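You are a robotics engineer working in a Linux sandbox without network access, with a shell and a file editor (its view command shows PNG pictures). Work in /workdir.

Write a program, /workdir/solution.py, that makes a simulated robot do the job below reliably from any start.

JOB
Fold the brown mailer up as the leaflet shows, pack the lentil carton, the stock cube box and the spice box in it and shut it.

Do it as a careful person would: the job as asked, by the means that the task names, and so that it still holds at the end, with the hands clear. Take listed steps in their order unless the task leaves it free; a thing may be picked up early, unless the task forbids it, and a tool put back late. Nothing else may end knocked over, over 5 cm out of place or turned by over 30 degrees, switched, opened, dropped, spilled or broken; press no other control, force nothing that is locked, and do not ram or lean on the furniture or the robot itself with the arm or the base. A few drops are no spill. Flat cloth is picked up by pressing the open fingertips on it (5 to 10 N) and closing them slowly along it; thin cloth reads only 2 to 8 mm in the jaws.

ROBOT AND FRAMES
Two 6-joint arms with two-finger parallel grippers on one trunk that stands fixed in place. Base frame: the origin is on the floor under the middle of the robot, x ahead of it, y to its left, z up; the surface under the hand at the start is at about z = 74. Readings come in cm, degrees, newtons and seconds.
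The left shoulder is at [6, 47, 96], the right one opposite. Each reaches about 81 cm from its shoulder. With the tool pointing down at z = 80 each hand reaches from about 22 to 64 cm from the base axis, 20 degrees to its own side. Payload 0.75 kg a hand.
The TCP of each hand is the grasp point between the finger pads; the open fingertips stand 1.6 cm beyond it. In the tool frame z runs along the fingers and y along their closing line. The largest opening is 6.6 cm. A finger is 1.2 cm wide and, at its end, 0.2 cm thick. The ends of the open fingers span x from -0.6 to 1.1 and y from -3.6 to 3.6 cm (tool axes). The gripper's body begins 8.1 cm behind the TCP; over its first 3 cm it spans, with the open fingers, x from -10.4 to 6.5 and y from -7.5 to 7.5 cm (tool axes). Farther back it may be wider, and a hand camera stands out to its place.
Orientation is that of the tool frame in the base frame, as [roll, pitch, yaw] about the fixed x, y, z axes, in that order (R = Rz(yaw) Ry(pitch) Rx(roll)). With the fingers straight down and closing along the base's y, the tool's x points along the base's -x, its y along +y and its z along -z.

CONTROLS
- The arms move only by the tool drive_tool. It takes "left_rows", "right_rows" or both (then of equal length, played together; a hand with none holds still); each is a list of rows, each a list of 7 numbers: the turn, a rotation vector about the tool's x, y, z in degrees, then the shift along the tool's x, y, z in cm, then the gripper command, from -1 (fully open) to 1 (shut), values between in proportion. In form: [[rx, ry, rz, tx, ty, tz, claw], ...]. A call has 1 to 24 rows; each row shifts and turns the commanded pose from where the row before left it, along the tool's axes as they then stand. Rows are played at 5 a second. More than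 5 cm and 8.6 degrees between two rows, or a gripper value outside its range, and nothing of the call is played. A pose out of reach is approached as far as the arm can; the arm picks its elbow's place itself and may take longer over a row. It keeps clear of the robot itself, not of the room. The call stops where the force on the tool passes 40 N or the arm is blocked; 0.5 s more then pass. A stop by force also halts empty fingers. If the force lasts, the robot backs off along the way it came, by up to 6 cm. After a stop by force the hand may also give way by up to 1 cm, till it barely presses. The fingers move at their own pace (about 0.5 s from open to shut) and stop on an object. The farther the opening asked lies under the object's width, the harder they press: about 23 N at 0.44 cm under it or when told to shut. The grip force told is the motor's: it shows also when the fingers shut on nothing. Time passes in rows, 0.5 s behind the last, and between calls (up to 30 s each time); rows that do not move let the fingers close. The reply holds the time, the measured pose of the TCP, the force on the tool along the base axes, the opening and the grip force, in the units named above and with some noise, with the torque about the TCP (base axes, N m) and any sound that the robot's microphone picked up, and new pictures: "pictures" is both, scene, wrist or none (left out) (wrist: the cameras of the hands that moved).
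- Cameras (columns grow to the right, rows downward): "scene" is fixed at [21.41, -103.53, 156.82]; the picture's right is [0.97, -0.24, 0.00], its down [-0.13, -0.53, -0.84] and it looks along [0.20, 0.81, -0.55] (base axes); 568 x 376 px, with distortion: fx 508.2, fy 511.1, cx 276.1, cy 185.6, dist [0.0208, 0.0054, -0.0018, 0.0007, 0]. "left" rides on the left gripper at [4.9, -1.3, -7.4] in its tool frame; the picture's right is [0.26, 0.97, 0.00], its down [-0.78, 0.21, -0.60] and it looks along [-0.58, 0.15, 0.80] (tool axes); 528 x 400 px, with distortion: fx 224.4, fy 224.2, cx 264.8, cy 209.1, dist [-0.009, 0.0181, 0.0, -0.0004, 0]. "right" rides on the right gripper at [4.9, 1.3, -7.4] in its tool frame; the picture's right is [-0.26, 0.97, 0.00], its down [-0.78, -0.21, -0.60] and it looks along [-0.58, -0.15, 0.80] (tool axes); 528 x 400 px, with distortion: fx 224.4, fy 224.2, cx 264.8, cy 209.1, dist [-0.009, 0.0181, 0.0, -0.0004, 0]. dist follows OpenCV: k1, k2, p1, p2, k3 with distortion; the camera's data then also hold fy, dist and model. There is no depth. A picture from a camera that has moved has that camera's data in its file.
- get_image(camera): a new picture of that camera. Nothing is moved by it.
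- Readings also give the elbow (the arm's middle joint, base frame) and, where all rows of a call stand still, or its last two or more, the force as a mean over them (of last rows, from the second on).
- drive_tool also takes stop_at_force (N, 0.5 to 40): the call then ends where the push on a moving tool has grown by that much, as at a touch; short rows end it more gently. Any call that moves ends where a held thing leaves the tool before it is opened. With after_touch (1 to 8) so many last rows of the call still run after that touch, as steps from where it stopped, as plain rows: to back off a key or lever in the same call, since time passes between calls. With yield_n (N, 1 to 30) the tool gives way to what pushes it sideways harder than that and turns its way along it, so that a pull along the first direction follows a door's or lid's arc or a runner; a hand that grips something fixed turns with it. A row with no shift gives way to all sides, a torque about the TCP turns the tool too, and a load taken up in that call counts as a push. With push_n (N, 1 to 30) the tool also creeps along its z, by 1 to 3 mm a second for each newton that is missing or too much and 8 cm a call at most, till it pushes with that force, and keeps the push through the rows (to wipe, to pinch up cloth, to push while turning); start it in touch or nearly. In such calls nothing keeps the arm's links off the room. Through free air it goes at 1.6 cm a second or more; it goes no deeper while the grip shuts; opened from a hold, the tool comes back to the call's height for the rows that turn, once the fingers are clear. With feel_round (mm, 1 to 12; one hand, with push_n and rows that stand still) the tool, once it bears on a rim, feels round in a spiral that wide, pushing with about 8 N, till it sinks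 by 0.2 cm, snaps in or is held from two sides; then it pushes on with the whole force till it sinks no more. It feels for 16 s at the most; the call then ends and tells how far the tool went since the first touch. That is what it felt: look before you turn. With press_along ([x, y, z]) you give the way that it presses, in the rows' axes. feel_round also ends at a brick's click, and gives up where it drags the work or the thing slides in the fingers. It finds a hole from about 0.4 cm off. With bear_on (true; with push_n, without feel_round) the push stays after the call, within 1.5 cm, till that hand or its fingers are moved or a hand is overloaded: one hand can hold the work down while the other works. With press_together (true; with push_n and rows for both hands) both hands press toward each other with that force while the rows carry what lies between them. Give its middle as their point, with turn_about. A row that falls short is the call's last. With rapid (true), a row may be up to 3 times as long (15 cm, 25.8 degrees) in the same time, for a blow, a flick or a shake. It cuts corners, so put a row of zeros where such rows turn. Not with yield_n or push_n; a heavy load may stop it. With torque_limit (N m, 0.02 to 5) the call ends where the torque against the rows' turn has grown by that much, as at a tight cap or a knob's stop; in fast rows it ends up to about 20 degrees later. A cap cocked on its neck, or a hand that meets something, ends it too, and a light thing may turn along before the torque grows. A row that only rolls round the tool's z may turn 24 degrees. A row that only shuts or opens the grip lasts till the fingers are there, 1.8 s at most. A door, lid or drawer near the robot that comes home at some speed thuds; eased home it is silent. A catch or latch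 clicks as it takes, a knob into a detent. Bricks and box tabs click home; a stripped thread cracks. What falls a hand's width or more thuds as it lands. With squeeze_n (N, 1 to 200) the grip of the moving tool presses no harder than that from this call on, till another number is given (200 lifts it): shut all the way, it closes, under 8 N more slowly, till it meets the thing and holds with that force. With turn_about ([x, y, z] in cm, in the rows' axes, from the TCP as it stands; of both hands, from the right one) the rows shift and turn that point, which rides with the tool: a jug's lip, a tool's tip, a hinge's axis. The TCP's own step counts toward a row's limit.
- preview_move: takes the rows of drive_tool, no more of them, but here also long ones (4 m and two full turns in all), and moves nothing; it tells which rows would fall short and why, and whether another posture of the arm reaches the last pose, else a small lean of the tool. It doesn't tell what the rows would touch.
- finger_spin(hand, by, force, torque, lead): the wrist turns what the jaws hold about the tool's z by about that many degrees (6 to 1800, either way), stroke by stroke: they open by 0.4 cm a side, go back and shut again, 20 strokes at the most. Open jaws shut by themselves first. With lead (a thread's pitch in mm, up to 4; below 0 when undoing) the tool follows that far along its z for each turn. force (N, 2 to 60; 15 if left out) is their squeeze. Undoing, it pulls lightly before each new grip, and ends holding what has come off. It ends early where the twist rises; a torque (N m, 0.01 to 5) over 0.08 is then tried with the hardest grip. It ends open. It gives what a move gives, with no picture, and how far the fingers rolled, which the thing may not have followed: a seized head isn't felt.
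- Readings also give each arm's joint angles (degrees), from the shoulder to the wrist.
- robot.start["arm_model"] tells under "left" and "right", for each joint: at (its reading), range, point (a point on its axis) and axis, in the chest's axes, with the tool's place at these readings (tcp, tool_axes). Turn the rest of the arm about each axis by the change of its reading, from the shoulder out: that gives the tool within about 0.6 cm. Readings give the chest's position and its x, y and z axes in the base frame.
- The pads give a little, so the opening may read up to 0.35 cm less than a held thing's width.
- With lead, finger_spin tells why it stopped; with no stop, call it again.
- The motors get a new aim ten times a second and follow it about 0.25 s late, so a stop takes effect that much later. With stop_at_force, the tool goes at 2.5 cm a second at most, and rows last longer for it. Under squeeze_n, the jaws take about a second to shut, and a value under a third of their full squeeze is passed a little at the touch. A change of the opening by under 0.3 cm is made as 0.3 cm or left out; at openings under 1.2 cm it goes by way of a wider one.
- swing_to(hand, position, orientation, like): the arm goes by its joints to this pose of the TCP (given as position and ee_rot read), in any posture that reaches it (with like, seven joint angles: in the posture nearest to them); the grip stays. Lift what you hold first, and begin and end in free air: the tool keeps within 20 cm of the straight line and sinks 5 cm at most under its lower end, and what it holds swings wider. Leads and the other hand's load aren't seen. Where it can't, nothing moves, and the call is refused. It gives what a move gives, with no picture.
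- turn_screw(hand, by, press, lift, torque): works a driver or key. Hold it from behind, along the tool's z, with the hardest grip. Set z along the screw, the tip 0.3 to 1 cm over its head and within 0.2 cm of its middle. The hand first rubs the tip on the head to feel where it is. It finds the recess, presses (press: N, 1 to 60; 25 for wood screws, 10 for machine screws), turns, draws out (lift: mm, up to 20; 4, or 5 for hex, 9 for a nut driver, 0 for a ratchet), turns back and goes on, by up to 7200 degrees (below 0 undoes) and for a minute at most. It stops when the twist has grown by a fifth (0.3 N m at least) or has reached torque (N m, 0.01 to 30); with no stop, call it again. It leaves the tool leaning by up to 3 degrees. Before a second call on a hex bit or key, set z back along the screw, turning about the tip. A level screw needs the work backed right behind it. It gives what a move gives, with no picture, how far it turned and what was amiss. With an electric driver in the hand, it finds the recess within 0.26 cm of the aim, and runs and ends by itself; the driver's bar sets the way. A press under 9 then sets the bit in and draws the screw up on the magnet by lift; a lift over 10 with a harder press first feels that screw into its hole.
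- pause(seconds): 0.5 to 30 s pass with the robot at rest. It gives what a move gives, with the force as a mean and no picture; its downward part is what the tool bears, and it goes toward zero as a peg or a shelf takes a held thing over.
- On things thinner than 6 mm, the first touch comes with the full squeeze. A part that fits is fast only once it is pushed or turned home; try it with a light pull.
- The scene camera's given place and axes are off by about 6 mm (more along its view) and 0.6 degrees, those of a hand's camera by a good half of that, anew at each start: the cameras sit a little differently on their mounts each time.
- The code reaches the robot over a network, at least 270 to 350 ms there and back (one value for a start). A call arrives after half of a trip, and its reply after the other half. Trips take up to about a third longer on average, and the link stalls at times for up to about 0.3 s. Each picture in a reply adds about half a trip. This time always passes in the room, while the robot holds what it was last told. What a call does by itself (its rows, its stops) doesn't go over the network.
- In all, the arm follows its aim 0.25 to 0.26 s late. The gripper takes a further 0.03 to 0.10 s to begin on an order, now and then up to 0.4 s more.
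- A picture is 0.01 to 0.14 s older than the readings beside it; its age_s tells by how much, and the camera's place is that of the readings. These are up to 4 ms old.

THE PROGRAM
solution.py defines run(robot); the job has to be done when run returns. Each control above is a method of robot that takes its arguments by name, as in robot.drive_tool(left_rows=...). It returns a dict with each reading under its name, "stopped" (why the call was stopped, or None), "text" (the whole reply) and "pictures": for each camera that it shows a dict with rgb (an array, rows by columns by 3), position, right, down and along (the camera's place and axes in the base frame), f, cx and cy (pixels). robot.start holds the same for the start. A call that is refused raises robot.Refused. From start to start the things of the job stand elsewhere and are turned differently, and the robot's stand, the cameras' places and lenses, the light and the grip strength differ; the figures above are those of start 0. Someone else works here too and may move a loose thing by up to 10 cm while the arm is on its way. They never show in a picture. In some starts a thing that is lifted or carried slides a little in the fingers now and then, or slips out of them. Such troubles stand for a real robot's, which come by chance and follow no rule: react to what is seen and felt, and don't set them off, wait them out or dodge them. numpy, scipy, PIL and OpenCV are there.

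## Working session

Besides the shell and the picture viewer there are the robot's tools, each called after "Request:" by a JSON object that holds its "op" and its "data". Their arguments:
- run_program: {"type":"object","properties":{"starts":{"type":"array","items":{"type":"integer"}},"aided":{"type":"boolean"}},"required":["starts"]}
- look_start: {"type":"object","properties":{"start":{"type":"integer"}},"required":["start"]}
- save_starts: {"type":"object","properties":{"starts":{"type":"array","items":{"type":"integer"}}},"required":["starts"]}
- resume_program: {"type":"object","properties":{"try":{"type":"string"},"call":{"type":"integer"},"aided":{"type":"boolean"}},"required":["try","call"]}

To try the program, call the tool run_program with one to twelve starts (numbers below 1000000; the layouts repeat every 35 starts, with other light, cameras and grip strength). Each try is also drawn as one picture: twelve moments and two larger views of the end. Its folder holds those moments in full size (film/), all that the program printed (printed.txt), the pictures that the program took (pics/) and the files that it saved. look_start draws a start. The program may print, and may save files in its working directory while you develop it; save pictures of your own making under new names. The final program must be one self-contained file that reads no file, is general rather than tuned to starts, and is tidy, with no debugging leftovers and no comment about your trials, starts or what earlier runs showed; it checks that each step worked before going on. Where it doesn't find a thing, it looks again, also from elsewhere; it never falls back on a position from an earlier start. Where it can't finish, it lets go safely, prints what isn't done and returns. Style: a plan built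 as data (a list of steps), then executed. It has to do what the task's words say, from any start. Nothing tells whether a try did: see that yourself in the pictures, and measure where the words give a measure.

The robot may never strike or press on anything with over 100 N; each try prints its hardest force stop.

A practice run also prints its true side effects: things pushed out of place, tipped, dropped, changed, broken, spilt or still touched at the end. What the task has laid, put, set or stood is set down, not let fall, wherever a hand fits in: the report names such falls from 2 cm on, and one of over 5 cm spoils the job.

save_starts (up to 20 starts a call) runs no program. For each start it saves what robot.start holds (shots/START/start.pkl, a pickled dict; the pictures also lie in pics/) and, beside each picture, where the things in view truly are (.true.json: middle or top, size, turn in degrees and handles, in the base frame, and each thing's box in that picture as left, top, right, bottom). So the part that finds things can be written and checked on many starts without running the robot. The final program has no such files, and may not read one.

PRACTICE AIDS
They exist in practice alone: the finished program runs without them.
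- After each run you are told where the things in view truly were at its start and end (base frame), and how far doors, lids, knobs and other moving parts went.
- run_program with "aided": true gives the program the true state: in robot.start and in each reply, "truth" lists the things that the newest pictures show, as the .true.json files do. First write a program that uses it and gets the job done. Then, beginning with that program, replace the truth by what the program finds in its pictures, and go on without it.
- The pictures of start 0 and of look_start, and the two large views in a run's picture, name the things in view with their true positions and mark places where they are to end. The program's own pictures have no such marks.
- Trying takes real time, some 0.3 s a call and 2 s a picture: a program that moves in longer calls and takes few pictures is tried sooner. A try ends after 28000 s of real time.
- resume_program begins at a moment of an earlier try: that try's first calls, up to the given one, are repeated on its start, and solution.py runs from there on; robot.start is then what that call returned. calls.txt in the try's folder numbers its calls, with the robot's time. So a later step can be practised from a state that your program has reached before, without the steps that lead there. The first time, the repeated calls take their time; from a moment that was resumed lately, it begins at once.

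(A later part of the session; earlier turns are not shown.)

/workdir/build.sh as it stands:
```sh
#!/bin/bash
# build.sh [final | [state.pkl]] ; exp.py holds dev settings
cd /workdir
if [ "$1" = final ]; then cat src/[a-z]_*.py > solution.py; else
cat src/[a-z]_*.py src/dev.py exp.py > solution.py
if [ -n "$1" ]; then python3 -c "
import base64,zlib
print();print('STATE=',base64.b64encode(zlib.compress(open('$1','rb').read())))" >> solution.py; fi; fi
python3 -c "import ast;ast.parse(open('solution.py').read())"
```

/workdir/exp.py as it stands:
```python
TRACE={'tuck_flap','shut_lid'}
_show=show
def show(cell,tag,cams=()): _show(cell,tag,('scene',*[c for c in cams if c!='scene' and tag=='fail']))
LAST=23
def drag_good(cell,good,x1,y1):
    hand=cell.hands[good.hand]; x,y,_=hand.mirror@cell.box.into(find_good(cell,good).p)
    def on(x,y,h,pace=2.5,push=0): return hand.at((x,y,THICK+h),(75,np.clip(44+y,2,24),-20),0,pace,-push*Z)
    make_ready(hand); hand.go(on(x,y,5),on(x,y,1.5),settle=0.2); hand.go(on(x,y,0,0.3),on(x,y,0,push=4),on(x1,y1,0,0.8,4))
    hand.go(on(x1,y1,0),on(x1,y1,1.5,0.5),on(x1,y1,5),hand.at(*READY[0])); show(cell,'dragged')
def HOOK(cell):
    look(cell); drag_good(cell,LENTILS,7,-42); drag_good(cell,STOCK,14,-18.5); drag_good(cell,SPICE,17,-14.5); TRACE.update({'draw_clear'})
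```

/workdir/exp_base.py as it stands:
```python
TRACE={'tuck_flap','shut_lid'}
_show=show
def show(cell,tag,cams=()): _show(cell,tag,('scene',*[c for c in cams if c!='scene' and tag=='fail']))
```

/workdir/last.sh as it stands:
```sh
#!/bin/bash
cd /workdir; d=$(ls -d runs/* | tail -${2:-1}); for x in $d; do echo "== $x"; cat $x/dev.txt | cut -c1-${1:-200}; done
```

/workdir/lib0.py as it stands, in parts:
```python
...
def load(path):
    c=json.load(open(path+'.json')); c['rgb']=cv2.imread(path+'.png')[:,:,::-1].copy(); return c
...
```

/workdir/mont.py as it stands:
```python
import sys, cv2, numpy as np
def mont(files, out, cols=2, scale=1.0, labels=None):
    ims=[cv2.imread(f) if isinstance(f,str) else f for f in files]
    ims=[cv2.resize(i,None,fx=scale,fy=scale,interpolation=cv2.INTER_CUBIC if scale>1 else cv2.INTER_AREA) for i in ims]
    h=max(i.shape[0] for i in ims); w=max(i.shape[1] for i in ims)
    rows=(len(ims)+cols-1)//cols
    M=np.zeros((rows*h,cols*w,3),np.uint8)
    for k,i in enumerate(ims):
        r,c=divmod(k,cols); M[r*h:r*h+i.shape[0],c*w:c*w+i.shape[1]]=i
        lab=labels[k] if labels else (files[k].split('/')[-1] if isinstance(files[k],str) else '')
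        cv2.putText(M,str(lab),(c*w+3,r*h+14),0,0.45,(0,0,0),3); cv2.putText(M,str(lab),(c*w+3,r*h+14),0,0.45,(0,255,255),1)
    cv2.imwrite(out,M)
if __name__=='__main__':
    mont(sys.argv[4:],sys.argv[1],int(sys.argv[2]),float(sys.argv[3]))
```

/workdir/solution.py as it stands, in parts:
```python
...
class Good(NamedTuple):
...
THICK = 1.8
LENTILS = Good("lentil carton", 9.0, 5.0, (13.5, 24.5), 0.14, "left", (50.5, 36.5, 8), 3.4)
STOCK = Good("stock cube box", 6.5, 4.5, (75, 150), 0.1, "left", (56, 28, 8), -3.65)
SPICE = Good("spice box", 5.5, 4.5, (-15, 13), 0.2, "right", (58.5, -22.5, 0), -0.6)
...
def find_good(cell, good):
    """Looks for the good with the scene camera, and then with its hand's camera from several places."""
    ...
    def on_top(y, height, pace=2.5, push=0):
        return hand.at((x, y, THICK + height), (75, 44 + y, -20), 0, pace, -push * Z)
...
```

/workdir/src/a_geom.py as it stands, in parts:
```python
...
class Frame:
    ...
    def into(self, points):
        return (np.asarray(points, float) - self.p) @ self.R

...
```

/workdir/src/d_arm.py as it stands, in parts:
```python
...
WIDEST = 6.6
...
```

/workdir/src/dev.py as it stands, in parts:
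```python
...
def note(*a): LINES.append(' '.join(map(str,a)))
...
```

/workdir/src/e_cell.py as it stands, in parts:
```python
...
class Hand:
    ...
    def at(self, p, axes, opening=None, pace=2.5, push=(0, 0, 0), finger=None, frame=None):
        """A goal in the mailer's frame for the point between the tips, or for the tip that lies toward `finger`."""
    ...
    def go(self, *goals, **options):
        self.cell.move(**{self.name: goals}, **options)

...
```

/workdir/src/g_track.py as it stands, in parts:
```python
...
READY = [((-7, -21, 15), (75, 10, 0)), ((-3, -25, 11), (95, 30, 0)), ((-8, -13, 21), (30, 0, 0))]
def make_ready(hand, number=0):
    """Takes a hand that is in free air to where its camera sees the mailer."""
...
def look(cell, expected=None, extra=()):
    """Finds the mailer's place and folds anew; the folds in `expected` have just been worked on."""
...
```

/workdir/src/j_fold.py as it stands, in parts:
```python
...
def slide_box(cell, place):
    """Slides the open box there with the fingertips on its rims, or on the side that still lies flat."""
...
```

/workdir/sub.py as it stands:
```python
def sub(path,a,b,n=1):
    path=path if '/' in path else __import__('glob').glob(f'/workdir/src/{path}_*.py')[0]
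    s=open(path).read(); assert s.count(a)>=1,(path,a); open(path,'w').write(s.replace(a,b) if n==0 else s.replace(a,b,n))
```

Request:
{"op": "resume_program", "data": {"try": "078_start140", "call": 433, "aided": true}}

```text
start 140: the program ran to its end; ended at 902 s after 20 calls; force stops 0; side effects: none; picture: runs/094_start140/film.png
truly, at the start (base frame, cm): brown mailer middle [33.6, -3.4, 74.1], turned -93.0 degrees; lentil carton middle [42.1, 25.1, 74.9], turned -101.0 degrees; brown mailer inside top [34.0, -3.4, 74.3], turned -93.0 degrees; stock cube box middle [47.4, 14.7, 74.9], turned -113.0 degrees; spice box middle [50.0, -24.7, 74.9], turned -75.0 degrees; brown mailer left inner wall middle [34.6, 15.8, 74.1], turned to 0.0 degrees (shut 90.0, open 0.0); brown mailer left wall top middle [34.4, 12.6, 74.1], turned to 0.0 degrees (shut 90.0, open 0.0); brown mailer left back ear middle [42.9, 8.3, 74.1], turned to 0.0 degrees (shut 90.0, open 0.0); brown mailer left outer wall middle [34.3, 9.4, 74.1], turned to -0.0 degrees (shut 90.0, open 0.0); brown mailer left lid wing middle [51.7, 6.5, 74.1], turned to 0.0 degrees (shut 90.0, open 0.0); brown mailer left front ear middle [25.6, 9.1, 74.1], turned to -0.0 degrees (shut 90.0, open 0.0); brown mailer right outer wall middle [33.0, -16.1, 74.1], turned to -0.0 degrees (shut 90.0, open 0.0); brown mailer right wall top middle [32.8, -19.4, 74.1], turned to 0.0 degrees (shut 90.0, open 0.0); brown mailer right back ear middle [41.7, -15.9, 74.1], turned to 0.0 degrees (shut 90.0, open 0.0); brown mailer back wall middle [42.4, -3.8, 74.1], turned to -0.0 degrees (shut 90.0, open 0.0); brown mailer right front ear middle [24.4, -15.0, 74.1], turned to -0.0 degrees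 (shut 90.0, open 0.0)
truly, at the end (base frame, cm): brown mailer middle [39.8, 0.1, 74.1], turned -83.0 degrees; lentil carton middle [41.7, 42.4, 74.9], turned -81.0 degrees; brown mailer inside top [40.2, 0.2, 74.3], turned -83.0 degrees; spice box middle [58.0, -22.3, 74.9], turned -90.0 degrees; brown mailer right wall top middle [41.0, -9.3, 80.0], turned to 80.3 degrees (shut 90.0, open 0.0); brown mailer right lid wing middle [47.3, -9.9, 85.8], turned to -1.1 degrees (shut 90.0, open 0.0); brown mailer right outer wall middle [41.0, -9.6, 77.1], turned to 89.6 degrees (shut 90.0, open 0.0); brown mailer right inner wall middle [40.9, -8.9, 77.2], turned to 98.9 degrees (shut 90.0, open 0.0); brown mailer left lid wing middle [44.6, 11.6, 85.8], turned to 1.3 degrees (shut 90.0, open 0.0); brown mailer left inner wall middle [38.5, 11.0, 79.7], turned to 61.7 degrees (shut 90.0, open 0.0); brown mailer left wall top middle [38.2, 13.8, 78.6], turned to 58.2 degrees (shut 90.0, open 0.0); brown mailer left front ear middle [35.3, 9.4, 77.0], turned to 84.9 degrees (shut 90.0, open 0.0); brown mailer front wall middle [33.9, -0.6, 77.0], turned to 88.1 degrees (shut 90.0, open 0.0); brown mailer tuck flap middle [46.2, 0.9, 94.0], turned to -0.0 degrees (shut 90.0, open 0.0); eight-sided hub middle [26.0, -38.5, 77.9], turned -90.0 degrees; brown mailer left outer wall middle [38.4, 11.9, 76.2], turned to 45.5 degrees (shut 90.0, open 0.0)
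truly, parts that move: brown mailer left inner wall turns from 90 (shut) to 0 (open) degrees: 0 at the start, 0 to 104.4 on the way, 61.7 at the end; brown mailer left wall top turns from 90 (shut) to 0 (open) degrees: 0 at the start, -0.1 to 98.8 on the way, 58.2 at the end; brown mailer left back ear turns from 90 (shut) to 0 (open) degrees: 0 at the start, -39.4 to 157.9 on the way, 89.9 at the end; brown mailer left outer wall turns from 90 (shut) to 0 (open) degrees: -0 at the start, -0.2 to 90.6 on the way, 45.5 at the end; brown mailer left lid wing turns from 90 (shut) to 0 (open) degrees: 0 at the start, 0 to 1.5 on the way, 1.3 at the end; brown mailer left front ear turns from 90 (shut) to 0 (open) degrees: -0 at the start, -31.7 to 166.4 on the way, 84.9 at the end; brown mailer right outer wall turns from 90 (shut) to 0 (open) degrees: -0 at the start, -0.2 to 90.5 on the way, 89.6 at the end; brown mailer right wall top turns from 90 (shut) to 0 (open) degrees: 0 at the start, 0 to 98.8 on the way, 80.3 at the end
CRASH Traceback (most recent call last):
  File "solution.py", line 2126, in run
    if HOOK: HOOK(cell)
             ~~~~^^^^^^
  File "solution.py", line 2150, in HOOK
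    look(cell); drag_good(cell,LENTILS,7,-42); drag_good(cell,STOCK,14,-18.5); drag_good(cell,SPICE,17,-14.5); TRACE.update({'draw_clear'})
                                               ~~~~~~~~~^^^^^^^^^^^^^^^^^^^^^
  File "solution.py", line 2145, in drag_good
    hand=cell.hands[good.hand]; x,y,_=hand.mirror@cell.box.into(find_good(cell,good).p)
                                                                ~~~~~~~~~^^^^^^^^^^^
  File "solution.py", line 1176, in find_good
    raise Failed(f"the {good.name} is not to be seen")
<run_path>.Failed: the stock cube box is not to be seen
```

```bash
cd /workdir; ./last.sh 170
```

```text
== runs/094_start140
  look [40.1  0.1] 6.6 q[0.5] err [ 0.1 -0. ] -0.1 Lfe=90/85 Lo=90/46 Lt=90/58 Li=90/62 Rt=90/80 Ri=90/99
  lenti s [ 55.5 -40.8] 70 s0.24 err [ -6.7 -77.2] 61
  lenti l [50.5 36.6] 9 s0.61 err [0.2 0. ] 0
   [dragged] [-0.1  0. ] 0.1 t0 Lfe=85 Lo=46 Lt=58 Li=62 Rt=80 Ri=99 |
  stock s [31.  12.1] -45 s-0.01 err [-26.9 -12.4] -53
  stock l [51.5 31.5] 7 s0.00
  stock l [48.5 20. ] -1 s0.00
  stock l [ 51.  -18.5] 31 s0.00
CRASH Traceback (most recent call last):
  File "solution.py", line 2126, in run
    if HOOK: HOOK(cell)
             ~~~~^^^^^^
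  File "solution.py", line 2150, in HOOK
    look(cell); drag_good(cell,LENTILS,7,-42); drag_good(cell,STOCK,14,-18.5); drag_good(cell,SPICE,17,-14.5); TRACE.update({'draw_clear'})
                                               ~~~~~~~~~^^^^^^^^^^^^^^^^^^^^^
  File "solution.py", line 2145, in drag_good
    hand=cell.hands[good.hand]; x,y,_=hand.mirror@cell.box.into(find_good(cell,good).p)
                                                                ~~~~~~~~~^^^^^^^^^^^
  File "solution.py", line 1176, in find_good
    raise Failed(f"the {good.name} is not to be seen")
<run_path>.Failed: the stock cube box is not to be seen
```

```bash
cd /workdir; ls runs/094_start140/pics/*.png | tail -5; python3 mont.py /tmp/m.png 3 0.9 $(ls runs/094_start140/pics/*.png | tail -6)
```

```text
runs/094_start140/pics/502_scene.png
runs/094_start140/pics/503_scene.png
runs/094_start140/pics/505_left.png
runs/094_start140/pics/507_left.png
runs/094_start140/pics/509_left.png
```

View /tmp/m.png

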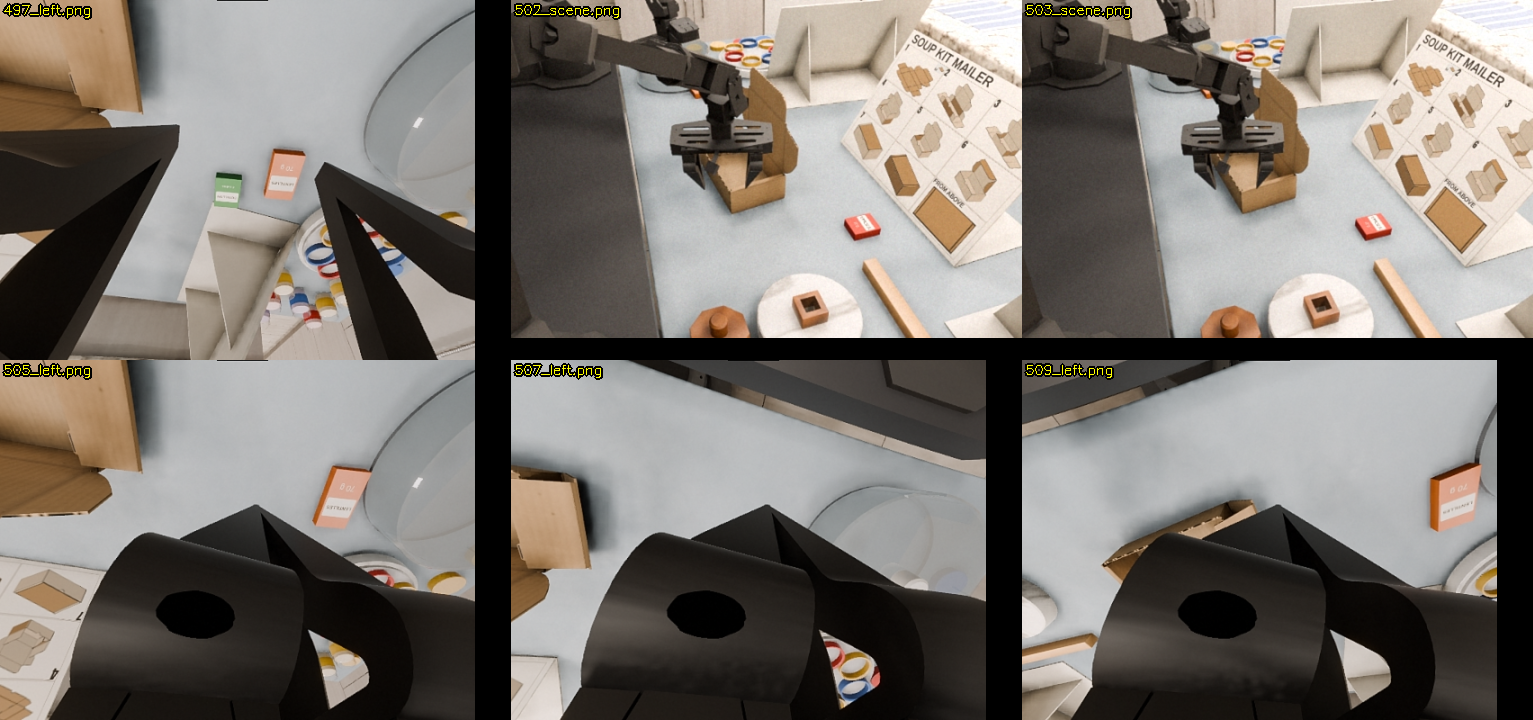

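```bash
cd /workdir; python3 - <<'E'
from sub import sub
sub('i','on_top(end + 1, 5), hand.at(*READY[0]))','on_top(end + 1, 5), hand.at(*READY[0], WIDEST))')
E
python3 t44.py v | grep -E "fail|card"; python3 - <<'E'
import pickle,numpy as np
for i in range(0,8): print(i, pickle.load(open(f'shots/{i}/start.pkl','rb'))['right_position'])
E
cat exp_base.py > exp.py; cat >> exp.py <<'E'
def drag_good(cell,good,x1,y1):
    hand=cell.hands[good.hand]; x,y,_=hand.mirror@cell.box.into(find_good(cell,good).p)
    def on(x,y,h,pace=2.5,push=0): return hand.at((x,y,THICK+h),(75,np.clip(44+y,2,30),-20),0,pace,-push*Z)
    make_ready(hand); hand.go(on(x,y,5),on(x,y,1.5),settle=0.2); hand.go(on(x,y,0,0.3),on(x,y,0,push=4),*([on(x1,y,0,0.8,4)] if x1<8 and y1>-20 else []),on(x1,y1,0,0.8,4))
    hand.go(on(x1,y1,0),on(x1,y1,1.5,0.5),on(x1,y1-1,5),hand.at(*READY[0],WIDEST)); show(cell,'dragged')
def stale(cell,place):
    true=cell.box; slide_box(cell,place); look(cell); cell.box=true
_cp=checkpoint
def checkpoint(cell,n):
    x,y,z=cell.robot.start['right_position']; P=np.array(POS); k=np.linalg.norm(P-(x,y,z),axis=1).argmin()
    if n==0: note('scenario',k)
    if n==20: TRACE.add('draw_clear'); TRACE.discard('shut_lid')
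    if k==0 and n==20: drag_good(cell,LENTILS,7,-42); drag_good(cell,STOCK,14,-18.5)
    if k==0 and n==23: look(cell); drag_good(cell,SPICE,17,-14.5)
    if k==1 and n==23: look(cell); stale(cell,(35,12,-10))
    if k==2 and n==20: drag_good(cell,LENTILS,-1,-13.3)
    if k==2 and n==23: look(cell); drag_good(cell,SPICE,1,-13)
    if k==3 and n==20: drag_good(cell,STOCK,10.5,-22); drag_good(cell,LENTILS,3,-37.5)
    if k==3 and n==23: look(cell); drag_good(cell,SPICE,12.5,-19.4)
    if k==4 and n==21: look(cell); stale(cell,(41,-6,8))
    if k==5 and n==23: look(cell); drag_good(cell,SPICE,23,-15.5)
    _cp(cell,n)
E
python3 - <<'E' >> exp.py
import pickle
print('POS=',[list(pickle.load(open(f'shots/{i}/start.pkl','rb'))['right_position']) for i in range(6)])
E
./build.sh
```

```text
lentil carton fail 0 aside 47 touch 6 of 60
stock cube box fail 0 aside 20 touch 4 of 60
spice box fail 0 aside 55 touch 0 of 60
0 [33.71, -10.17, 98.28]
1 [33.74, -10.05, 100.12]
2 [33.61, -10.67, 103.62]
3 [31.57, -15.84, 103.19]
4 [28.26, -5.54, 105.66]
5 [27.06, -10.0, 105.56]
6 [39.33, -13.69, 97.58]
7 [34.78, -5.32, 99.2]
```

Request:
{"op": "run_program", "data": {"starts": [0,1,2,3,4,5], "aided": true}}

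```text
start 0: the program ran to its end; ended at 1559 s after 753 calls; force stops 0; side effects: none; picture: runs/095_start0/film.png
truly, at the start (base frame, cm): brown mailer middle [33.6, -3.4, 74.1], turned -93.0 degrees; lentil carton middle [42.2, 25.1, 74.9], turned -101.0 degrees; brown mailer inside top [34.0, -3.4, 74.3], turned -93.0 degrees; stock cube box middle [47.4, 14.7, 74.9], turned -113.0 degrees; spice box middle [50.0, -24.7, 74.9], turned -76.0 degrees; brown mailer right outer wall middle [33.0, -16.1, 74.1], turned to -0.0 degrees (shut 90.0, open 0.0); brown mailer right wall top middle [32.8, -19.4, 74.1], turned to 0.0 degrees (shut 90.0, open 0.0); brown mailer right back ear middle [41.7, -15.9, 74.1], turned to 0.0 degrees (shut 90.0, open 0.0); brown mailer back wall middle [42.4, -3.8, 74.1], turned to -0.0 degrees (shut 90.0, open 0.0); brown mailer right front ear middle [24.4, -15.0, 74.1], turned to -0.0 degrees (shut 90.0, open 0.0); brown mailer front wall middle [24.9, -2.9, 74.1], turned to 0.0 degrees (shut 90.0, open 0.0); brown mailer right inner wall middle [32.7, -22.5, 74.1], turned to 0.0 degrees (shut 90.0, open 0.0); brown mailer left wall top middle [34.4, 12.6, 74.1], turned to 0.0 degrees (shut 90.0, open 0.0); brown mailer left outer wall middle [34.3, 9.3, 74.1], turned to -0.0 degrees (shut 90.0, open 0.0); brown mailer left inner wall middle [34.6, 15.8, 74.1], turned to 0.0 degrees (shut 90.0, open 0.0); brown mailer right lid wing middle [50.6, -15.1, 74.1], turned to 0.0 degrees (shut 90.0, open 0.0)
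truly, at the end (base frame, cm): brown mailer left wall top middle [38.2, 11.8, 79.9], turned to 93.5 degrees (shut 90.0, open 0.0); brown mailer right wall top middle [38.1, -7.3, 80.0], turned to 83.2 degrees (shut 90.0, open 0.0); brown mailer left outer wall middle [38.2, 12.1, 77.1], turned to 89.5 degrees (shut 90.0, open 0.0); brown mailer right outer wall middle [38.1, -7.6, 77.1], turned to 89.6 degrees (shut 90.0, open 0.0); brown mailer left lid wing middle [38.1, 10.8, 77.6], turned to 93.2 degrees (shut 90.0, open 0.0); brown mailer left inner wall middle [38.2, 11.4, 77.1], turned to 85.8 degrees (shut 90.0, open 0.0); brown mailer right inner wall middle [38.1, -6.9, 77.2], turned to 96.0 degrees (shut 90.0, open 0.0); brown mailer right lid wing middle [38.1, -6.2, 77.6], turned to 96.0 degrees (shut 90.0, open 0.0); brown mailer lid middle [38.1, 2.3, 79.7], turned to 91.0 degrees (shut 90.0, open 0.0); eight-sided hub middle [26.0, -38.5, 77.9], turned -90.0 degrees; brown mailer front wall middle [32.2, 2.3, 77.0], turned to 89.1 degrees (shut 90.0, open 0.0); brown mailer tuck flap middle [32.5, 2.3, 76.9], turned to 88.6 degrees (shut 90.0, open 0.0); marble foot middle [40.0, -38.5, 76.7], turned -90.0 degrees; brown mailer back wall middle [43.9, 2.2, 77.1], turned to 91.3 degrees (shut 90.0, open 0.0); yoghurt maker cover middle [34.2, 56.0, 79.6], turned 180.0 degrees; square post middle [54.5, -43.0, 75.2], turned -98.0 degrees
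truly, parts that move: brown mailer right outer wall turns from 90 (shut) to 0 (open) degrees: -0 at the start, -0.2 to 90.5 on the way, 89.6 at the end; brown mailer right wall top turns from 90 (shut) to 0 (open) degrees: 0 at the start, -0.1 to 98.1 on the way, 83.2 at the end; brown mailer right back ear turns from 90 (shut) to 0 (open) degrees: 0 at the start, -13.3 to 163.2 on the way, 89.5 at the end; brown mailer back wall turns from 90 (shut) to 0 (open) degrees: -0 at the start, -0 to 147.7 on the way, 91.3 at the end; brown mailer right front ear turns from 90 (shut) to 0 (open) degrees: -0 at the start, -37 to 157.3 on the way, 89.5 at the end; brown mailer front wall turns from 90 (shut) to 0 (open) degrees: 0 at the start, 0 to 149 on the way, 89.1 at the end; brown mailer right inner wall turns from 90 (shut) to 0 (open) degrees: 0 at the start, 0 to 106.3 on the way, 96 at the end; brown mailer left wall top turns from 90 (shut) to 0 (open) degrees: 0 at the start, 0 to 98.6 on the way, 93.5 at the end
done

start 1: the program ran to its end; ended at 1522 s after 797 calls; force stops 0; side effects: none; picture: runs/095_start1/film.png
truly, at the start (base frame, cm): brown mailer middle [31.2, -1.5, 74.1], turned -68.0 degrees; lentil carton middle [43.7, 27.7, 74.9], turned -89.0 degrees; brown mailer inside top [31.6, -1.4, 74.3], turned -68.0 degrees; stock cube box middle [53.2, 21.8, 74.9], turned -88.0 degrees; spice box middle [54.1, -15.7, 74.9], turned -126.0 degrees; brown mailer right outer wall middle [36.1, -13.3, 74.1], turned to -0.0 degrees (shut 90.0, open 0.0); brown mailer right wall top middle [37.3, -16.3, 74.1], turned to 0.0 degrees (shut 90.0, open 0.0); brown mailer right front ear middle [27.8, -16.0, 74.1], turned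 to -0.0 degrees (shut 90.0, open 0.0); brown mailer right inner wall middle [38.5, -19.2, 74.1], turned to 0.0 degrees (shut 90.0, open 0.0); brown mailer right back ear middle [43.8, -9.4, 74.1], turned to 0.0 degrees (shut 90.0, open 0.0); brown mailer left back ear middle [34.6, 13.0, 74.1], turned to 0.0 degrees (shut 90.0, open 0.0); brown mailer left wall top middle [25.1, 13.3, 74.1], turned to 0.0 degrees (shut 90.0, open 0.0); brown mailer left outer wall middle [26.3, 10.3, 74.1], turned to -0.0 degrees (shut 90.0, open 0.0); brown mailer front wall middle [23.1, -4.9, 74.1], turned to 0.0 degrees (shut 90.0, open 0.0); brown mailer left inner wall middle [23.9, 16.2, 74.1], turned to 0.0 degrees (shut 90.0, open 0.0); brown mailer back wall middle [39.3, 1.9, 74.1], turned to -0.0 degrees (shut 90.0, open 0.0)
truly, at the end (base frame, cm): brown mailer right wall top middle [38.9, -8.2, 80.0], turned to 82.5 degrees (shut 90.0, open 0.0); brown mailer left wall top middle [39.3, 10.8, 80.0], turned to 83.6 degrees (shut 90.0, open 0.0); brown mailer right outer wall middle [38.9, -8.5, 77.1], turned to 89.6 degrees (shut 90.0, open 0.0); brown mailer right inner wall middle [38.9, -7.8, 77.2], turned to 96.7 degrees (shut 90.0, open 0.0); brown mailer right lid wing middle [38.9, -7.1, 77.6], turned to 96.5 degrees (shut 90.0, open 0.0); brown mailer left outer wall middle [39.3, 11.2, 77.1], turned to 89.6 degrees (shut 90.0, open 0.0); brown mailer left inner wall middle [39.2, 10.5, 77.2], turned to 95.7 degrees (shut 90.0, open 0.0); brown mailer left lid wing middle [39.2, 9.9, 77.6], turned to 92.8 degrees (shut 90.0, open 0.0); eight-sided hub middle [26.0, -38.5, 77.9], turned -90.0 degrees; brown mailer lid middle [39.1, 1.3, 79.7], turned to 91.0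 degrees (shut 90.0, open 0.0); brown mailer front wall middle [33.1, 1.4, 77.0], turned to 89.2 degrees (shut 90.0, open 0.0); brown mailer tuck flap middle [33.4, 1.4, 76.9], turned to 88.5 degrees (shut 90.0, open 0.0); marble foot middle [40.0, -38.5, 76.7], turned -90.0 degrees; brown mailer back wall middle [44.9, 1.2, 77.1], turned to 91.3 degrees (shut 90.0, open 0.0); yoghurt maker cover middle [34.2, 56.0, 79.6], turned 180.0 degrees; square post middle [54.5, -43.0, 75.2], turned -98.0 degrees
truly, parts that move: brown mailer right outer wall turns from 90 (shut) to 0 (open) degrees: -0 at the start, -0.2 to 90.5 on the way, 89.6 at the end; brown mailer right wall top turns from 90 (shut) to 0 (open) degrees: 0 at the start, -0.1 to 98.6 on the way, 82.5 at the end; brown mailer right front ear turns from 90 (shut) to 0 (open) degrees: -0 at the start, -36.8 to 159.7 on the way, 89.5 at the end; brown mailer right inner wall turns from 90 (shut) to 0 (open) degrees: 0 at the start, 0 to 109.8 on the way, 96.7 at the end; brown mailer right back ear turns from 90 (shut) to 0 (open) degrees: 0 at the start, -12.2 to 161.3 on the way, 89.5 at the end; brown mailer left back ear turns from 90 (shut) to 0 (open) degrees: 0 at the start, -35.2 to 163.3 on the way, 89.5 at the end; brown mailer left wall top turns from 90 (shut) to 0 (open) degrees: 0 at the start, -0.1 to 98 on the way, 83.6 at the end; brown mailer left outer wall turns from 90 (shut) to 0 (open) degrees: -0 at the start, -0.2 to 90.5 on the way, 89.6 at the end
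done

start 2: the program ran to its end; ended at 1436 s after 671 calls; force stops 0; side effects: none; picture: runs/095_start2/film.png
truly, at the start (base frame, cm): brown mailer middle [28.7, -0.3, 74.1], turned -72.0 degrees; lentil carton middle [52.8, 27.2, 74.9], turned -98.0 degrees; brown mailer inside top [29.1, -0.2, 74.3], turned -72.0 degrees; stock cube box middle [58.7, 16.9, 74.9], turned -73.0 degrees; spice box middle [57.2, -24.7, 74.9], turned -84.0 degrees; brown mailer left lid wing middle [42.0, 15.4, 74.1], turned to 0.0 degrees (shut 90.0, open 0.0); brown mailer left back ear middle [33.2, 13.9, 74.1], turned to 0.0 degrees (shut 90.0, open 0.0); brown mailer left wall top middle [23.7, 14.9, 74.1], turned to 0.0 degrees (shut 90.0, open 0.0); brown mailer left outer wall middle [24.7, 11.9, 74.1], turned to -0.0 degrees (shut 90.0, open 0.0); brown mailer left inner wall middle [22.8, 18.0, 74.1], turned to 0.0 degrees (shut 90.0, open 0.0); brown mailer lid middle [45.3, 5.1, 74.1], turned to -0.0 degrees (shut 90.0, open 0.0); brown mailer back wall middle [37.1, 2.4, 74.1], turned to -0.0 degrees (shut 90.0, open 0.0); brown mailer right outer wall middle [32.6, -12.4, 74.1], turned to -0.0 degrees (shut 90.0, open 0.0); brown mailer right wall top middle [33.6, -15.5, 74.1], turned to 0.0 degrees (shut 90.0, open 0.0); brown mailer right back ear middle [40.6, -9.1, 74.1], turned to 0.0 degrees (shut 90.0, open 0.0); brown mailer right inner wall middle [34.6, -18.5, 74.1], turned to 0.0 degrees (shut 90.0, open 0.0)
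truly, at the end (base frame, cm): brown mailer right wall top middle [39.0, -8.1, 80.0], turned to 81.0 degrees (shut 90.0, open 0.0); brown mailer left wall top middle [39.4, 10.9, 80.0], turned to 85.2 degrees (shut 90.0, open 0.0); brown mailer right outer wall middle [39.0, -8.5, 77.1], turned to 89.6 degrees (shut 90.0, open 0.0); brown mailer left outer wall middle [39.4, 11.2, 77.1], turned to 89.5 degrees (shut 90.0, open 0.0); brown mailer right inner wall middle [39.0, -7.8, 77.2], turned to 98.2 degrees (shut 90.0, open 0.0); brown mailer right lid wing middle [39.0, -7.1, 77.6], turned to 95.4 degrees (shut 90.0, open 0.0); brown mailer left inner wall middle [39.4, 10.5, 77.2], turned to 94.1 degrees (shut 90.0, open 0.0); brown mailer left lid wing middle [39.4, 9.9, 77.6], turned to 95.2 degrees (shut 90.0, open 0.0); eight-sided hub middle [26.0, -38.5, 77.9], turned -90.0 degrees; brown mailer lid middle [39.3, 1.4, 79.7], turned to 91.0 degrees (shut 90.0, open 0.0); brown mailer front wall middle [33.3, 1.5, 77.0], turned to 89.1 degrees (shut 90.0, open 0.0); brown mailer tuck flap middle [33.6, 1.5, 76.9], turned to 88.5 degrees (shut 90.0, open 0.0); marble foot middle [40.0, -38.5, 76.7], turned -90.0 degrees; brown mailer back wall middle [45.1, 1.3, 77.1], turned to 91.3 degrees (shut 90.0, open 0.0); yoghurt maker cover middle [34.2, 56.0, 79.6], turned 180.0 degrees; square post middle [54.5, -43.0, 75.2], turned -98.0 degrees
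truly, parts that move: brown mailer left lid wing turns from 90 (shut) to 0 (open) degrees: 0 at the start, 0 to 164.9 on the way, 95.2 at the end; brown mailer left back ear turns from 90 (shut) to 0 (open) degrees: 0 at the start, -38.4 to 162.6 on the way, 89.5 at the end; brown mailer left wall top turns from 90 (shut) to 0 (open) degrees: 0 at the start, -0.1 to 98.1 on the way, 85.2 at the end; brown mailer left outer wall turns from 90 (shut) to 0 (open) degrees: -0 at the start, -0.2 to 90.5 on the way, 89.5 at the end; brown mailer left inner wall turns from 90 (shut) to 0 (open) degrees: 0 at the start, -0.2 to 106.7 on the way, 94.1 at the end; brown mailer lid turns from 90 (shut) to 0 (open) degrees: -0 at the start, -5 to 91 on the way, 91 at the end; brown mailer back wall turns from 90 (shut) to 0 (open) degrees: -0 at the start, -0.6 to 148.9 on the way, 91.3 at the end; brown mailer right outer wall turns from 90 (shut) to 0 (open) degrees: -0 at the start, -0.2 to 90.5 on the way, 89.6 at the end
done

start 3: the program ran to its end; ended at 1366 s after 658 calls; force stops 0; side effects: none; picture: runs/095_start3/film.png
truly, at the start (base frame, cm): brown mailer middle [36.3, -7.9, 74.1], turned -66.0 degrees; lentil carton middle [42.5, 26.2, 74.9], turned -60.0 degrees; brown mailer inside top [36.7, -7.7, 74.3], turned -66.0 degrees; stock cube box middle [46.7, 18.0, 74.9], turned -91.0 degrees; spice box middle [54.0, -23.8, 74.9], turned -83.0 degrees; brown mailer front wall middle [28.3, -11.5, 74.1], turned to 0.0 degrees (shut 90.0, open 0.0); brown mailer right front ear middle [33.4, -22.5, 74.1], turned to -0.0 degrees (shut 90.0, open 0.0); brown mailer left wall top middle [29.7, 6.7, 74.1], turned to 0.0 degrees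 (shut 90.0, open 0.0); brown mailer left inner wall middle [28.4, 9.6, 74.1], turned to 0.0 degrees (shut 90.0, open 0.0); brown mailer left back ear middle [39.2, 6.7, 74.1], turned to 0.0 degrees (shut 90.0, open 0.0); brown mailer left outer wall middle [31.0, 3.7, 74.1], turned to -0.0 degrees (shut 90.0, open 0.0); brown mailer right outer wall middle [41.6, -19.5, 74.1], turned to -0.0 degrees (shut 90.0, open 0.0); brown mailer right wall top middle [42.9, -22.4, 74.1], turned to 0.0 degrees (shut 90.0, open 0.0); brown mailer right inner wall middle [44.2, -25.3, 74.1], turned to 0.0 degrees (shut 90.0, open 0.0); brown mailer left lid wing middle [47.8, 9.2, 74.1], turned to 0.0 degrees (shut 90.0, open 0.0); brown mailer left front ear middle [23.4, -0.4, 74.1], turned to -0.0 degrees (shut 90.0, open 0.0)
truly, at the end (base frame, cm): brown mailer right wall top middle [38.0, -8.3, 80.0], turned to 81.5 degrees (shut 90.0, open 0.0); brown mailer left wall top middle [38.6, 10.8, 79.9], turned to 91.6 degrees (shut 90.0, open 0.0); brown mailer right outer wall middle [38.0, -8.6, 77.1], turned to 89.6 degrees (shut 90.0, open 0.0); brown mailer left outer wall middle [38.6, 11.1, 77.1], turned to 89.5 degrees (shut 90.0, open 0.0); brown mailer right inner wall middle [38.0, -7.9, 77.2], turned to 97.7 degrees (shut 90.0, open 0.0); brown mailer right lid wing middle [38.0, -7.2, 77.6], turned to 96.6 degrees (shut 90.0, open 0.0); brown mailer left lid wing middle [38.5, 9.8, 77.6], turned to 93.8 degrees (shut 90.0, open 0.0); brown mailer left inner wall middle [38.6, 10.4, 77.1], turned to 87.7 degrees (shut 90.0, open 0.0); eight-sided hub middle [26.0, -38.5, 77.9], turned -90.0 degrees; brown mailer lid middle [38.3, 1.2, 79.7], turned to 90.8 degrees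 (shut 90.0, open 0.0); brown mailer front wall middle [32.3, 1.4, 77.0], turned to 89.1 degrees (shut 90.0, open 0.0); brown mailer tuck flap middle [32.6, 1.4, 77.0], turned to 88.8 degrees (shut 90.0, open 0.0); marble foot middle [40.0, -38.5, 76.7], turned -90.0 degrees; brown mailer back wall middle [44.1, 1.1, 77.1], turned to 91.3 degrees (shut 90.0, open 0.0); yoghurt maker cover middle [34.2, 56.0, 79.6], turned 180.0 degrees; square post middle [54.5, -43.0, 75.2], turned -98.0 degrees
truly, parts that move: brown mailer front wall turns from 90 (shut) to 0 (open) degrees: 0 at the start, 0 to 148.9 on the way, 89.1 at the end; brown mailer right front ear turns from 90 (shut) to 0 (open) degrees: -0 at the start, -36.7 to 159 on the way, 89.5 at the end; brown mailer left wall top turns from 90 (shut) to 0 (open) degrees: 0 at the start, 0 to 98.6 on the way, 91.6 at the end; brown mailer left inner wall turns from 90 (shut) to 0 (open) degrees: 0 at the start, -0.2 to 99.4 on the way, 87.7 at the end; brown mailer left back ear turns from 90 (shut) to 0 (open) degrees: 0 at the start, -39.3 to 165 on the way, 89.5 at the end; brown mailer left outer wall turns from 90 (shut) to 0 (open) degrees: -0 at the start, -0.2 to 90.6 on the way, 89.5 at the end; brown mailer right outer wall turns from 90 (shut) to 0 (open) degrees: -0 at the start, -0.2 to 90.5 on the way, 89.6 at the end; brown mailer right wall top turns from 90 (shut) to 0 (open) degrees: 0 at the start, -0.1 to 98.7 on the way, 81.5 at the end
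done

start 4: the program ran to its end; ended at 1573 s after 764 calls; force stops 1, the hardest at 40 N; side effects: none; picture: runs/095_start4/film.png
truly, at the start (base frame, cm): brown mailer middle [32.6, 4.9, 74.1], turned -109.0 degrees; lentil carton middle [48.7, 27.8, 74.9], turned -96.0 degrees; brown mailer inside top [33.0, 4.8, 74.3], turned -109.0 degrees; stock cube box middle [51.7, 17.3, 74.9], turned -76.0 degrees; spice box middle [42.0, -19.0, 74.9], turned -110.0 degrees; brown mailer left inner wall middle [38.9, 23.0, 74.1], turned to 0.0 degrees (shut 90.0, open 0.0); brown mailer left wall top middle [37.9, 20.0, 74.1], turned to 0.0 degrees (shut 90.0, open 0.0); brown mailer left outer wall middle [36.8, 16.9, 74.1], turned to -0.0 degrees (shut 90.0, open 0.0); brown mailer left front ear middle [28.4, 19.2, 74.1], turned to -0.0 degrees (shut 90.0, open 0.0); brown mailer left back ear middle [44.8, 13.5, 74.1], turned to 0.0 degrees (shut 90.0, open 0.0); brown mailer front wall middle [24.3, 7.8, 74.1], turned to 0.0 degrees (shut 90.0, open 0.0); brown mailer left lid wing middle [52.8, 9.4, 74.1], turned to 0.0 degrees (shut 90.0, open 0.0); brown mailer right outer wall middle [28.4, -7.1, 74.1], turned to -0.0 degrees (shut 90.0, open 0.0); brown mailer right wall top middle [27.4, -10.2, 74.1], turned to 0.0 degrees (shut 90.0, open 0.0); brown mailer right inner wall middle [26.3, -13.2, 74.1], turned to 0.0 degrees (shut 90.0, open 0.0); brown mailer back wall middle [41.0, 2.0, 74.1], turned to -0.0 degrees (shut 90.0, open 0.0)
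truly, at the end (base frame, cm): brown mailer left wall top middle [39.1, 10.6, 79.9], turned to 91.6 degrees (shut 90.0, open 0.0); brown mailer right wall top middle [39.3, -8.5, 80.0], turned to 83.8 degrees (shut 90.0, open 0.0); brown mailer left outer wall middle [39.1, 10.9, 77.1], turned to 89.5 degrees (shut 90.0, open 0.0); brown mailer right outer wall middle [39.3, -8.8, 77.1], turned to 89.6 degrees (shut 90.0, open 0.0); brown mailer left lid wing middle [39.1, 9.6, 77.6], turned to 93.8 degrees (shut 90.0, open 0.0); brown mailer left inner wall middle [39.1, 10.2, 77.1], turned to 87.7 degrees (shut 90.0, open 0.0); brown mailer right inner wall middle [39.3, -8.1, 77.2], turned to 95.5 degrees (shut 90.0, open 0.0); brown mailer right lid wing middle [39.2, -7.4, 77.6], turned to 96.1 degrees (shut 90.0, open 0.0); eight-sided hub middle [26.0, -38.5, 77.9], turned -90.0 degrees; brown mailer lid middle [39.2, 1.1, 79.8], turned to 90.5 degrees (shut 90.0, open 0.0); brown mailer tuck flap middle [33.5, 1.0, 77.0], turned to 89.1 degrees (shut 90.0, open 0.0); brown mailer front wall middle [33.2, 1.0, 77.0], turned to 89.1 degrees (shut 90.0, open 0.0); marble foot middle [40.0, -38.5, 76.7], turned -90.0 degrees; brown mailer back wall middle [45.0, 1.1, 77.1], turned to 91.3 degrees (shut 90.0, open 0.0); square post middle [54.5, -43.0, 75.2], turned -98.0 degrees; yoghurt maker cover middle [34.2, 56.0, 79.6], turned 180.0 degrees
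truly, parts that move: brown mailer left inner wall turns from 90 (shut) to 0 (open) degrees: 0 at the start, 0 to 109.7 on the way, 87.7 at the end; brown mailer left wall top turns from 90 (shut) to 0 (open) degrees: 0 at the start, -0.1 to 98.8 on the way, 91.6 at the end; brown mailer left outer wall turns from 90 (shut) to 0 (open) degrees: -0 at the start, -0.2 to 90.7 on the way, 89.5 at the end; brown mailer left front ear turns from 90 (shut) to 0 (open) degrees: -0 at the start, -26.8 to 168.5 on the way, 89.5 at the end; brown mailer left back ear turns from 90 (shut) to 0 (open) degrees: 0 at the start, -37.7 to 163.1 on the way, 89.5 at the end; brown mailer front wall turns from 90 (shut) to 0 (open) degrees: 0 at the start, 0 to 147.5 on the way, 89.1 at the end; brown mailer left lid wing turns from 90 (shut) to 0 (open) degrees: 0 at the start, 0 to 162.7 on the way, 93.8 at the end; brown mailer right outer wall turns from 90 (shut) to 0 (open) degrees: -0 at the start, -0.2 to 90.5 on the way, 89.6 at the end
done

start 5: the program ran to its end; ended at 1447 s after 725 calls; force stops 1, the hardest at 40 N; side effects: none; picture: runs/095_start5/film.png
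truly, at the start (base frame, cm): brown mailer middle [29.2, -2.8, 74.1], turned -75.0 degrees; lentil carton middle [48.7, 30.6, 74.9], turned -96.0 degrees; brown mailer inside top [29.6, -2.7, 74.3], turned -75.0 degrees; stock cube box middle [54.7, 21.3, 74.9], turned -87.0 degrees; spice box middle [54.9, -13.3, 74.9], turned -57.0 degrees; brown mailer left lid wing middle [43.5, 12.1, 74.1], turned to 0.0 degrees (shut 90.0, open 0.0); brown mailer left back ear middle [34.6, 11.1, 74.1], turned to 0.0 degrees (shut 90.0, open 0.0); brown mailer front wall middle [20.7, -5.0, 74.1], turned to 0.0 degrees (shut 90.0, open 0.0); brown mailer right front ear middle [23.9, -16.7, 74.1], turned to -0.0 degrees (shut 90.0, open 0.0); brown mailer right outer wall middle [32.5, -15.2, 74.1], turned to -0.0 degrees (shut 90.0, open 0.0); brown mailer right wall top middle [33.3, -18.3, 74.1], turned to 0.0 degrees (shut 90.0, open 0.0); brown mailer tuck flap middle [54.1, 3.7, 74.1], turned to -0.0 degrees (shut 90.0, open 0.0); brown mailer left inner wall middle [24.4, 15.7, 74.1], turned to 0.0 degrees (shut 90.0, open 0.0); brown mailer lid middle [46.1, 1.6, 74.1], turned to -0.0 degrees (shut 90.0, open 0.0); brown mailer back wall middle [37.8, -0.6, 74.1], turned to -0.0 degrees (shut 90.0, open 0.0); brown mailer left wall top middle [25.2, 12.6, 74.1], turned to 0.0 degrees (shut 90.0, open 0.0)
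truly, at the end (base frame, cm): brown mailer right wall top middle [38.2, -8.5, 80.0], turned to 83.1 degrees (shut 90.0, open 0.0); brown mailer left wall top middle [38.5, 10.5, 80.0], turned to 81.5 degrees (shut 90.0, open 0.0); brown mailer right outer wall middle [38.2, -8.8, 77.1], turned to 89.6 degrees (shut 90.0, open 0.0); brown mailer left outer wall middle [38.5, 10.9, 77.1], turned to 89.6 degrees (shut 90.0, open 0.0); brown mailer right inner wall middle [38.2, -8.1, 77.2], turned to 96.1 degrees (shut 90.0, open 0.0); brown mailer left inner wall middle [38.5, 10.2, 77.2], turned to 97.8 degrees (shut 90.0, open 0.0); brown mailer right lid wing middle [38.2, -7.5, 77.6], turned to 94.0 degrees (shut 90.0, open 0.0); brown mailer left lid wing middle [38.5, 9.6, 77.6], turned to 93.0 degrees (shut 90.0, open 0.0); eight-sided hub middle [26.0, -38.5, 77.9], turned -90.0 degrees; brown mailer lid middle [38.4, 1.0, 79.7], turned to 91.0 degrees (shut 90.0, open 0.0); brown mailer front wall middle [32.4, 1.1, 77.0], turned to 89.1 degrees (shut 90.0, open 0.0); brown mailer tuck flap middle [32.7, 1.1, 76.9], turned to 88.6 degrees (shut 90.0, open 0.0); marble foot middle [40.0, -38.5, 76.7], turned -90.0 degrees; brown mailer back wall middle [44.2, 0.9, 77.1], turned to 91.3 degrees (shut 90.0, open 0.0); yoghurt maker cover middle [34.2, 56.0, 79.6], turned 180.0 degrees; square post middle [54.5, -43.0, 75.2], turned -98.0 degrees
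truly, parts that move: brown mailer left lid wing turns from 90 (shut) to 0 (open) degrees: 0 at the start, 0 to 161.6 on the way, 93 at the end; brown mailer left back ear turns from 90 (shut) to 0 (open) degrees: 0 at the start, -38.2 to 161.1 on the way, 89.5 at the end; brown mailer front wall turns from 90 (shut) to 0 (open) degrees: 0 at the start, 0 to 149 on the way, 89.1 at the end; brown mailer right front ear turns from 90 (shut) to 0 (open) degrees: -0 at the start, -36.7 to 161.4 on the way, 89.5 at the end; brown mailer right outer wall turns from 90 (shut) to 0 (open) degrees: -0 at the start, -0.2 to 90.6 on the way, 89.6 at the end; brown mailer right wall top turns from 90 (shut) to 0 (open) degrees: 0 at the start, -0.1 to 98.8 on the way, 83.1 at the end; brown mailer tuck flap turns from 90 (shut) to 0 (open) degrees: -0 at the start, -0.4 to 131.4 on the way, 88.6 at the end; brown mailer left inner wall turns from 90 (shut) to 0 (open) degrees: 0 at the start, -0.8 to 109.9 on the way, 97.8 at the end
done
```

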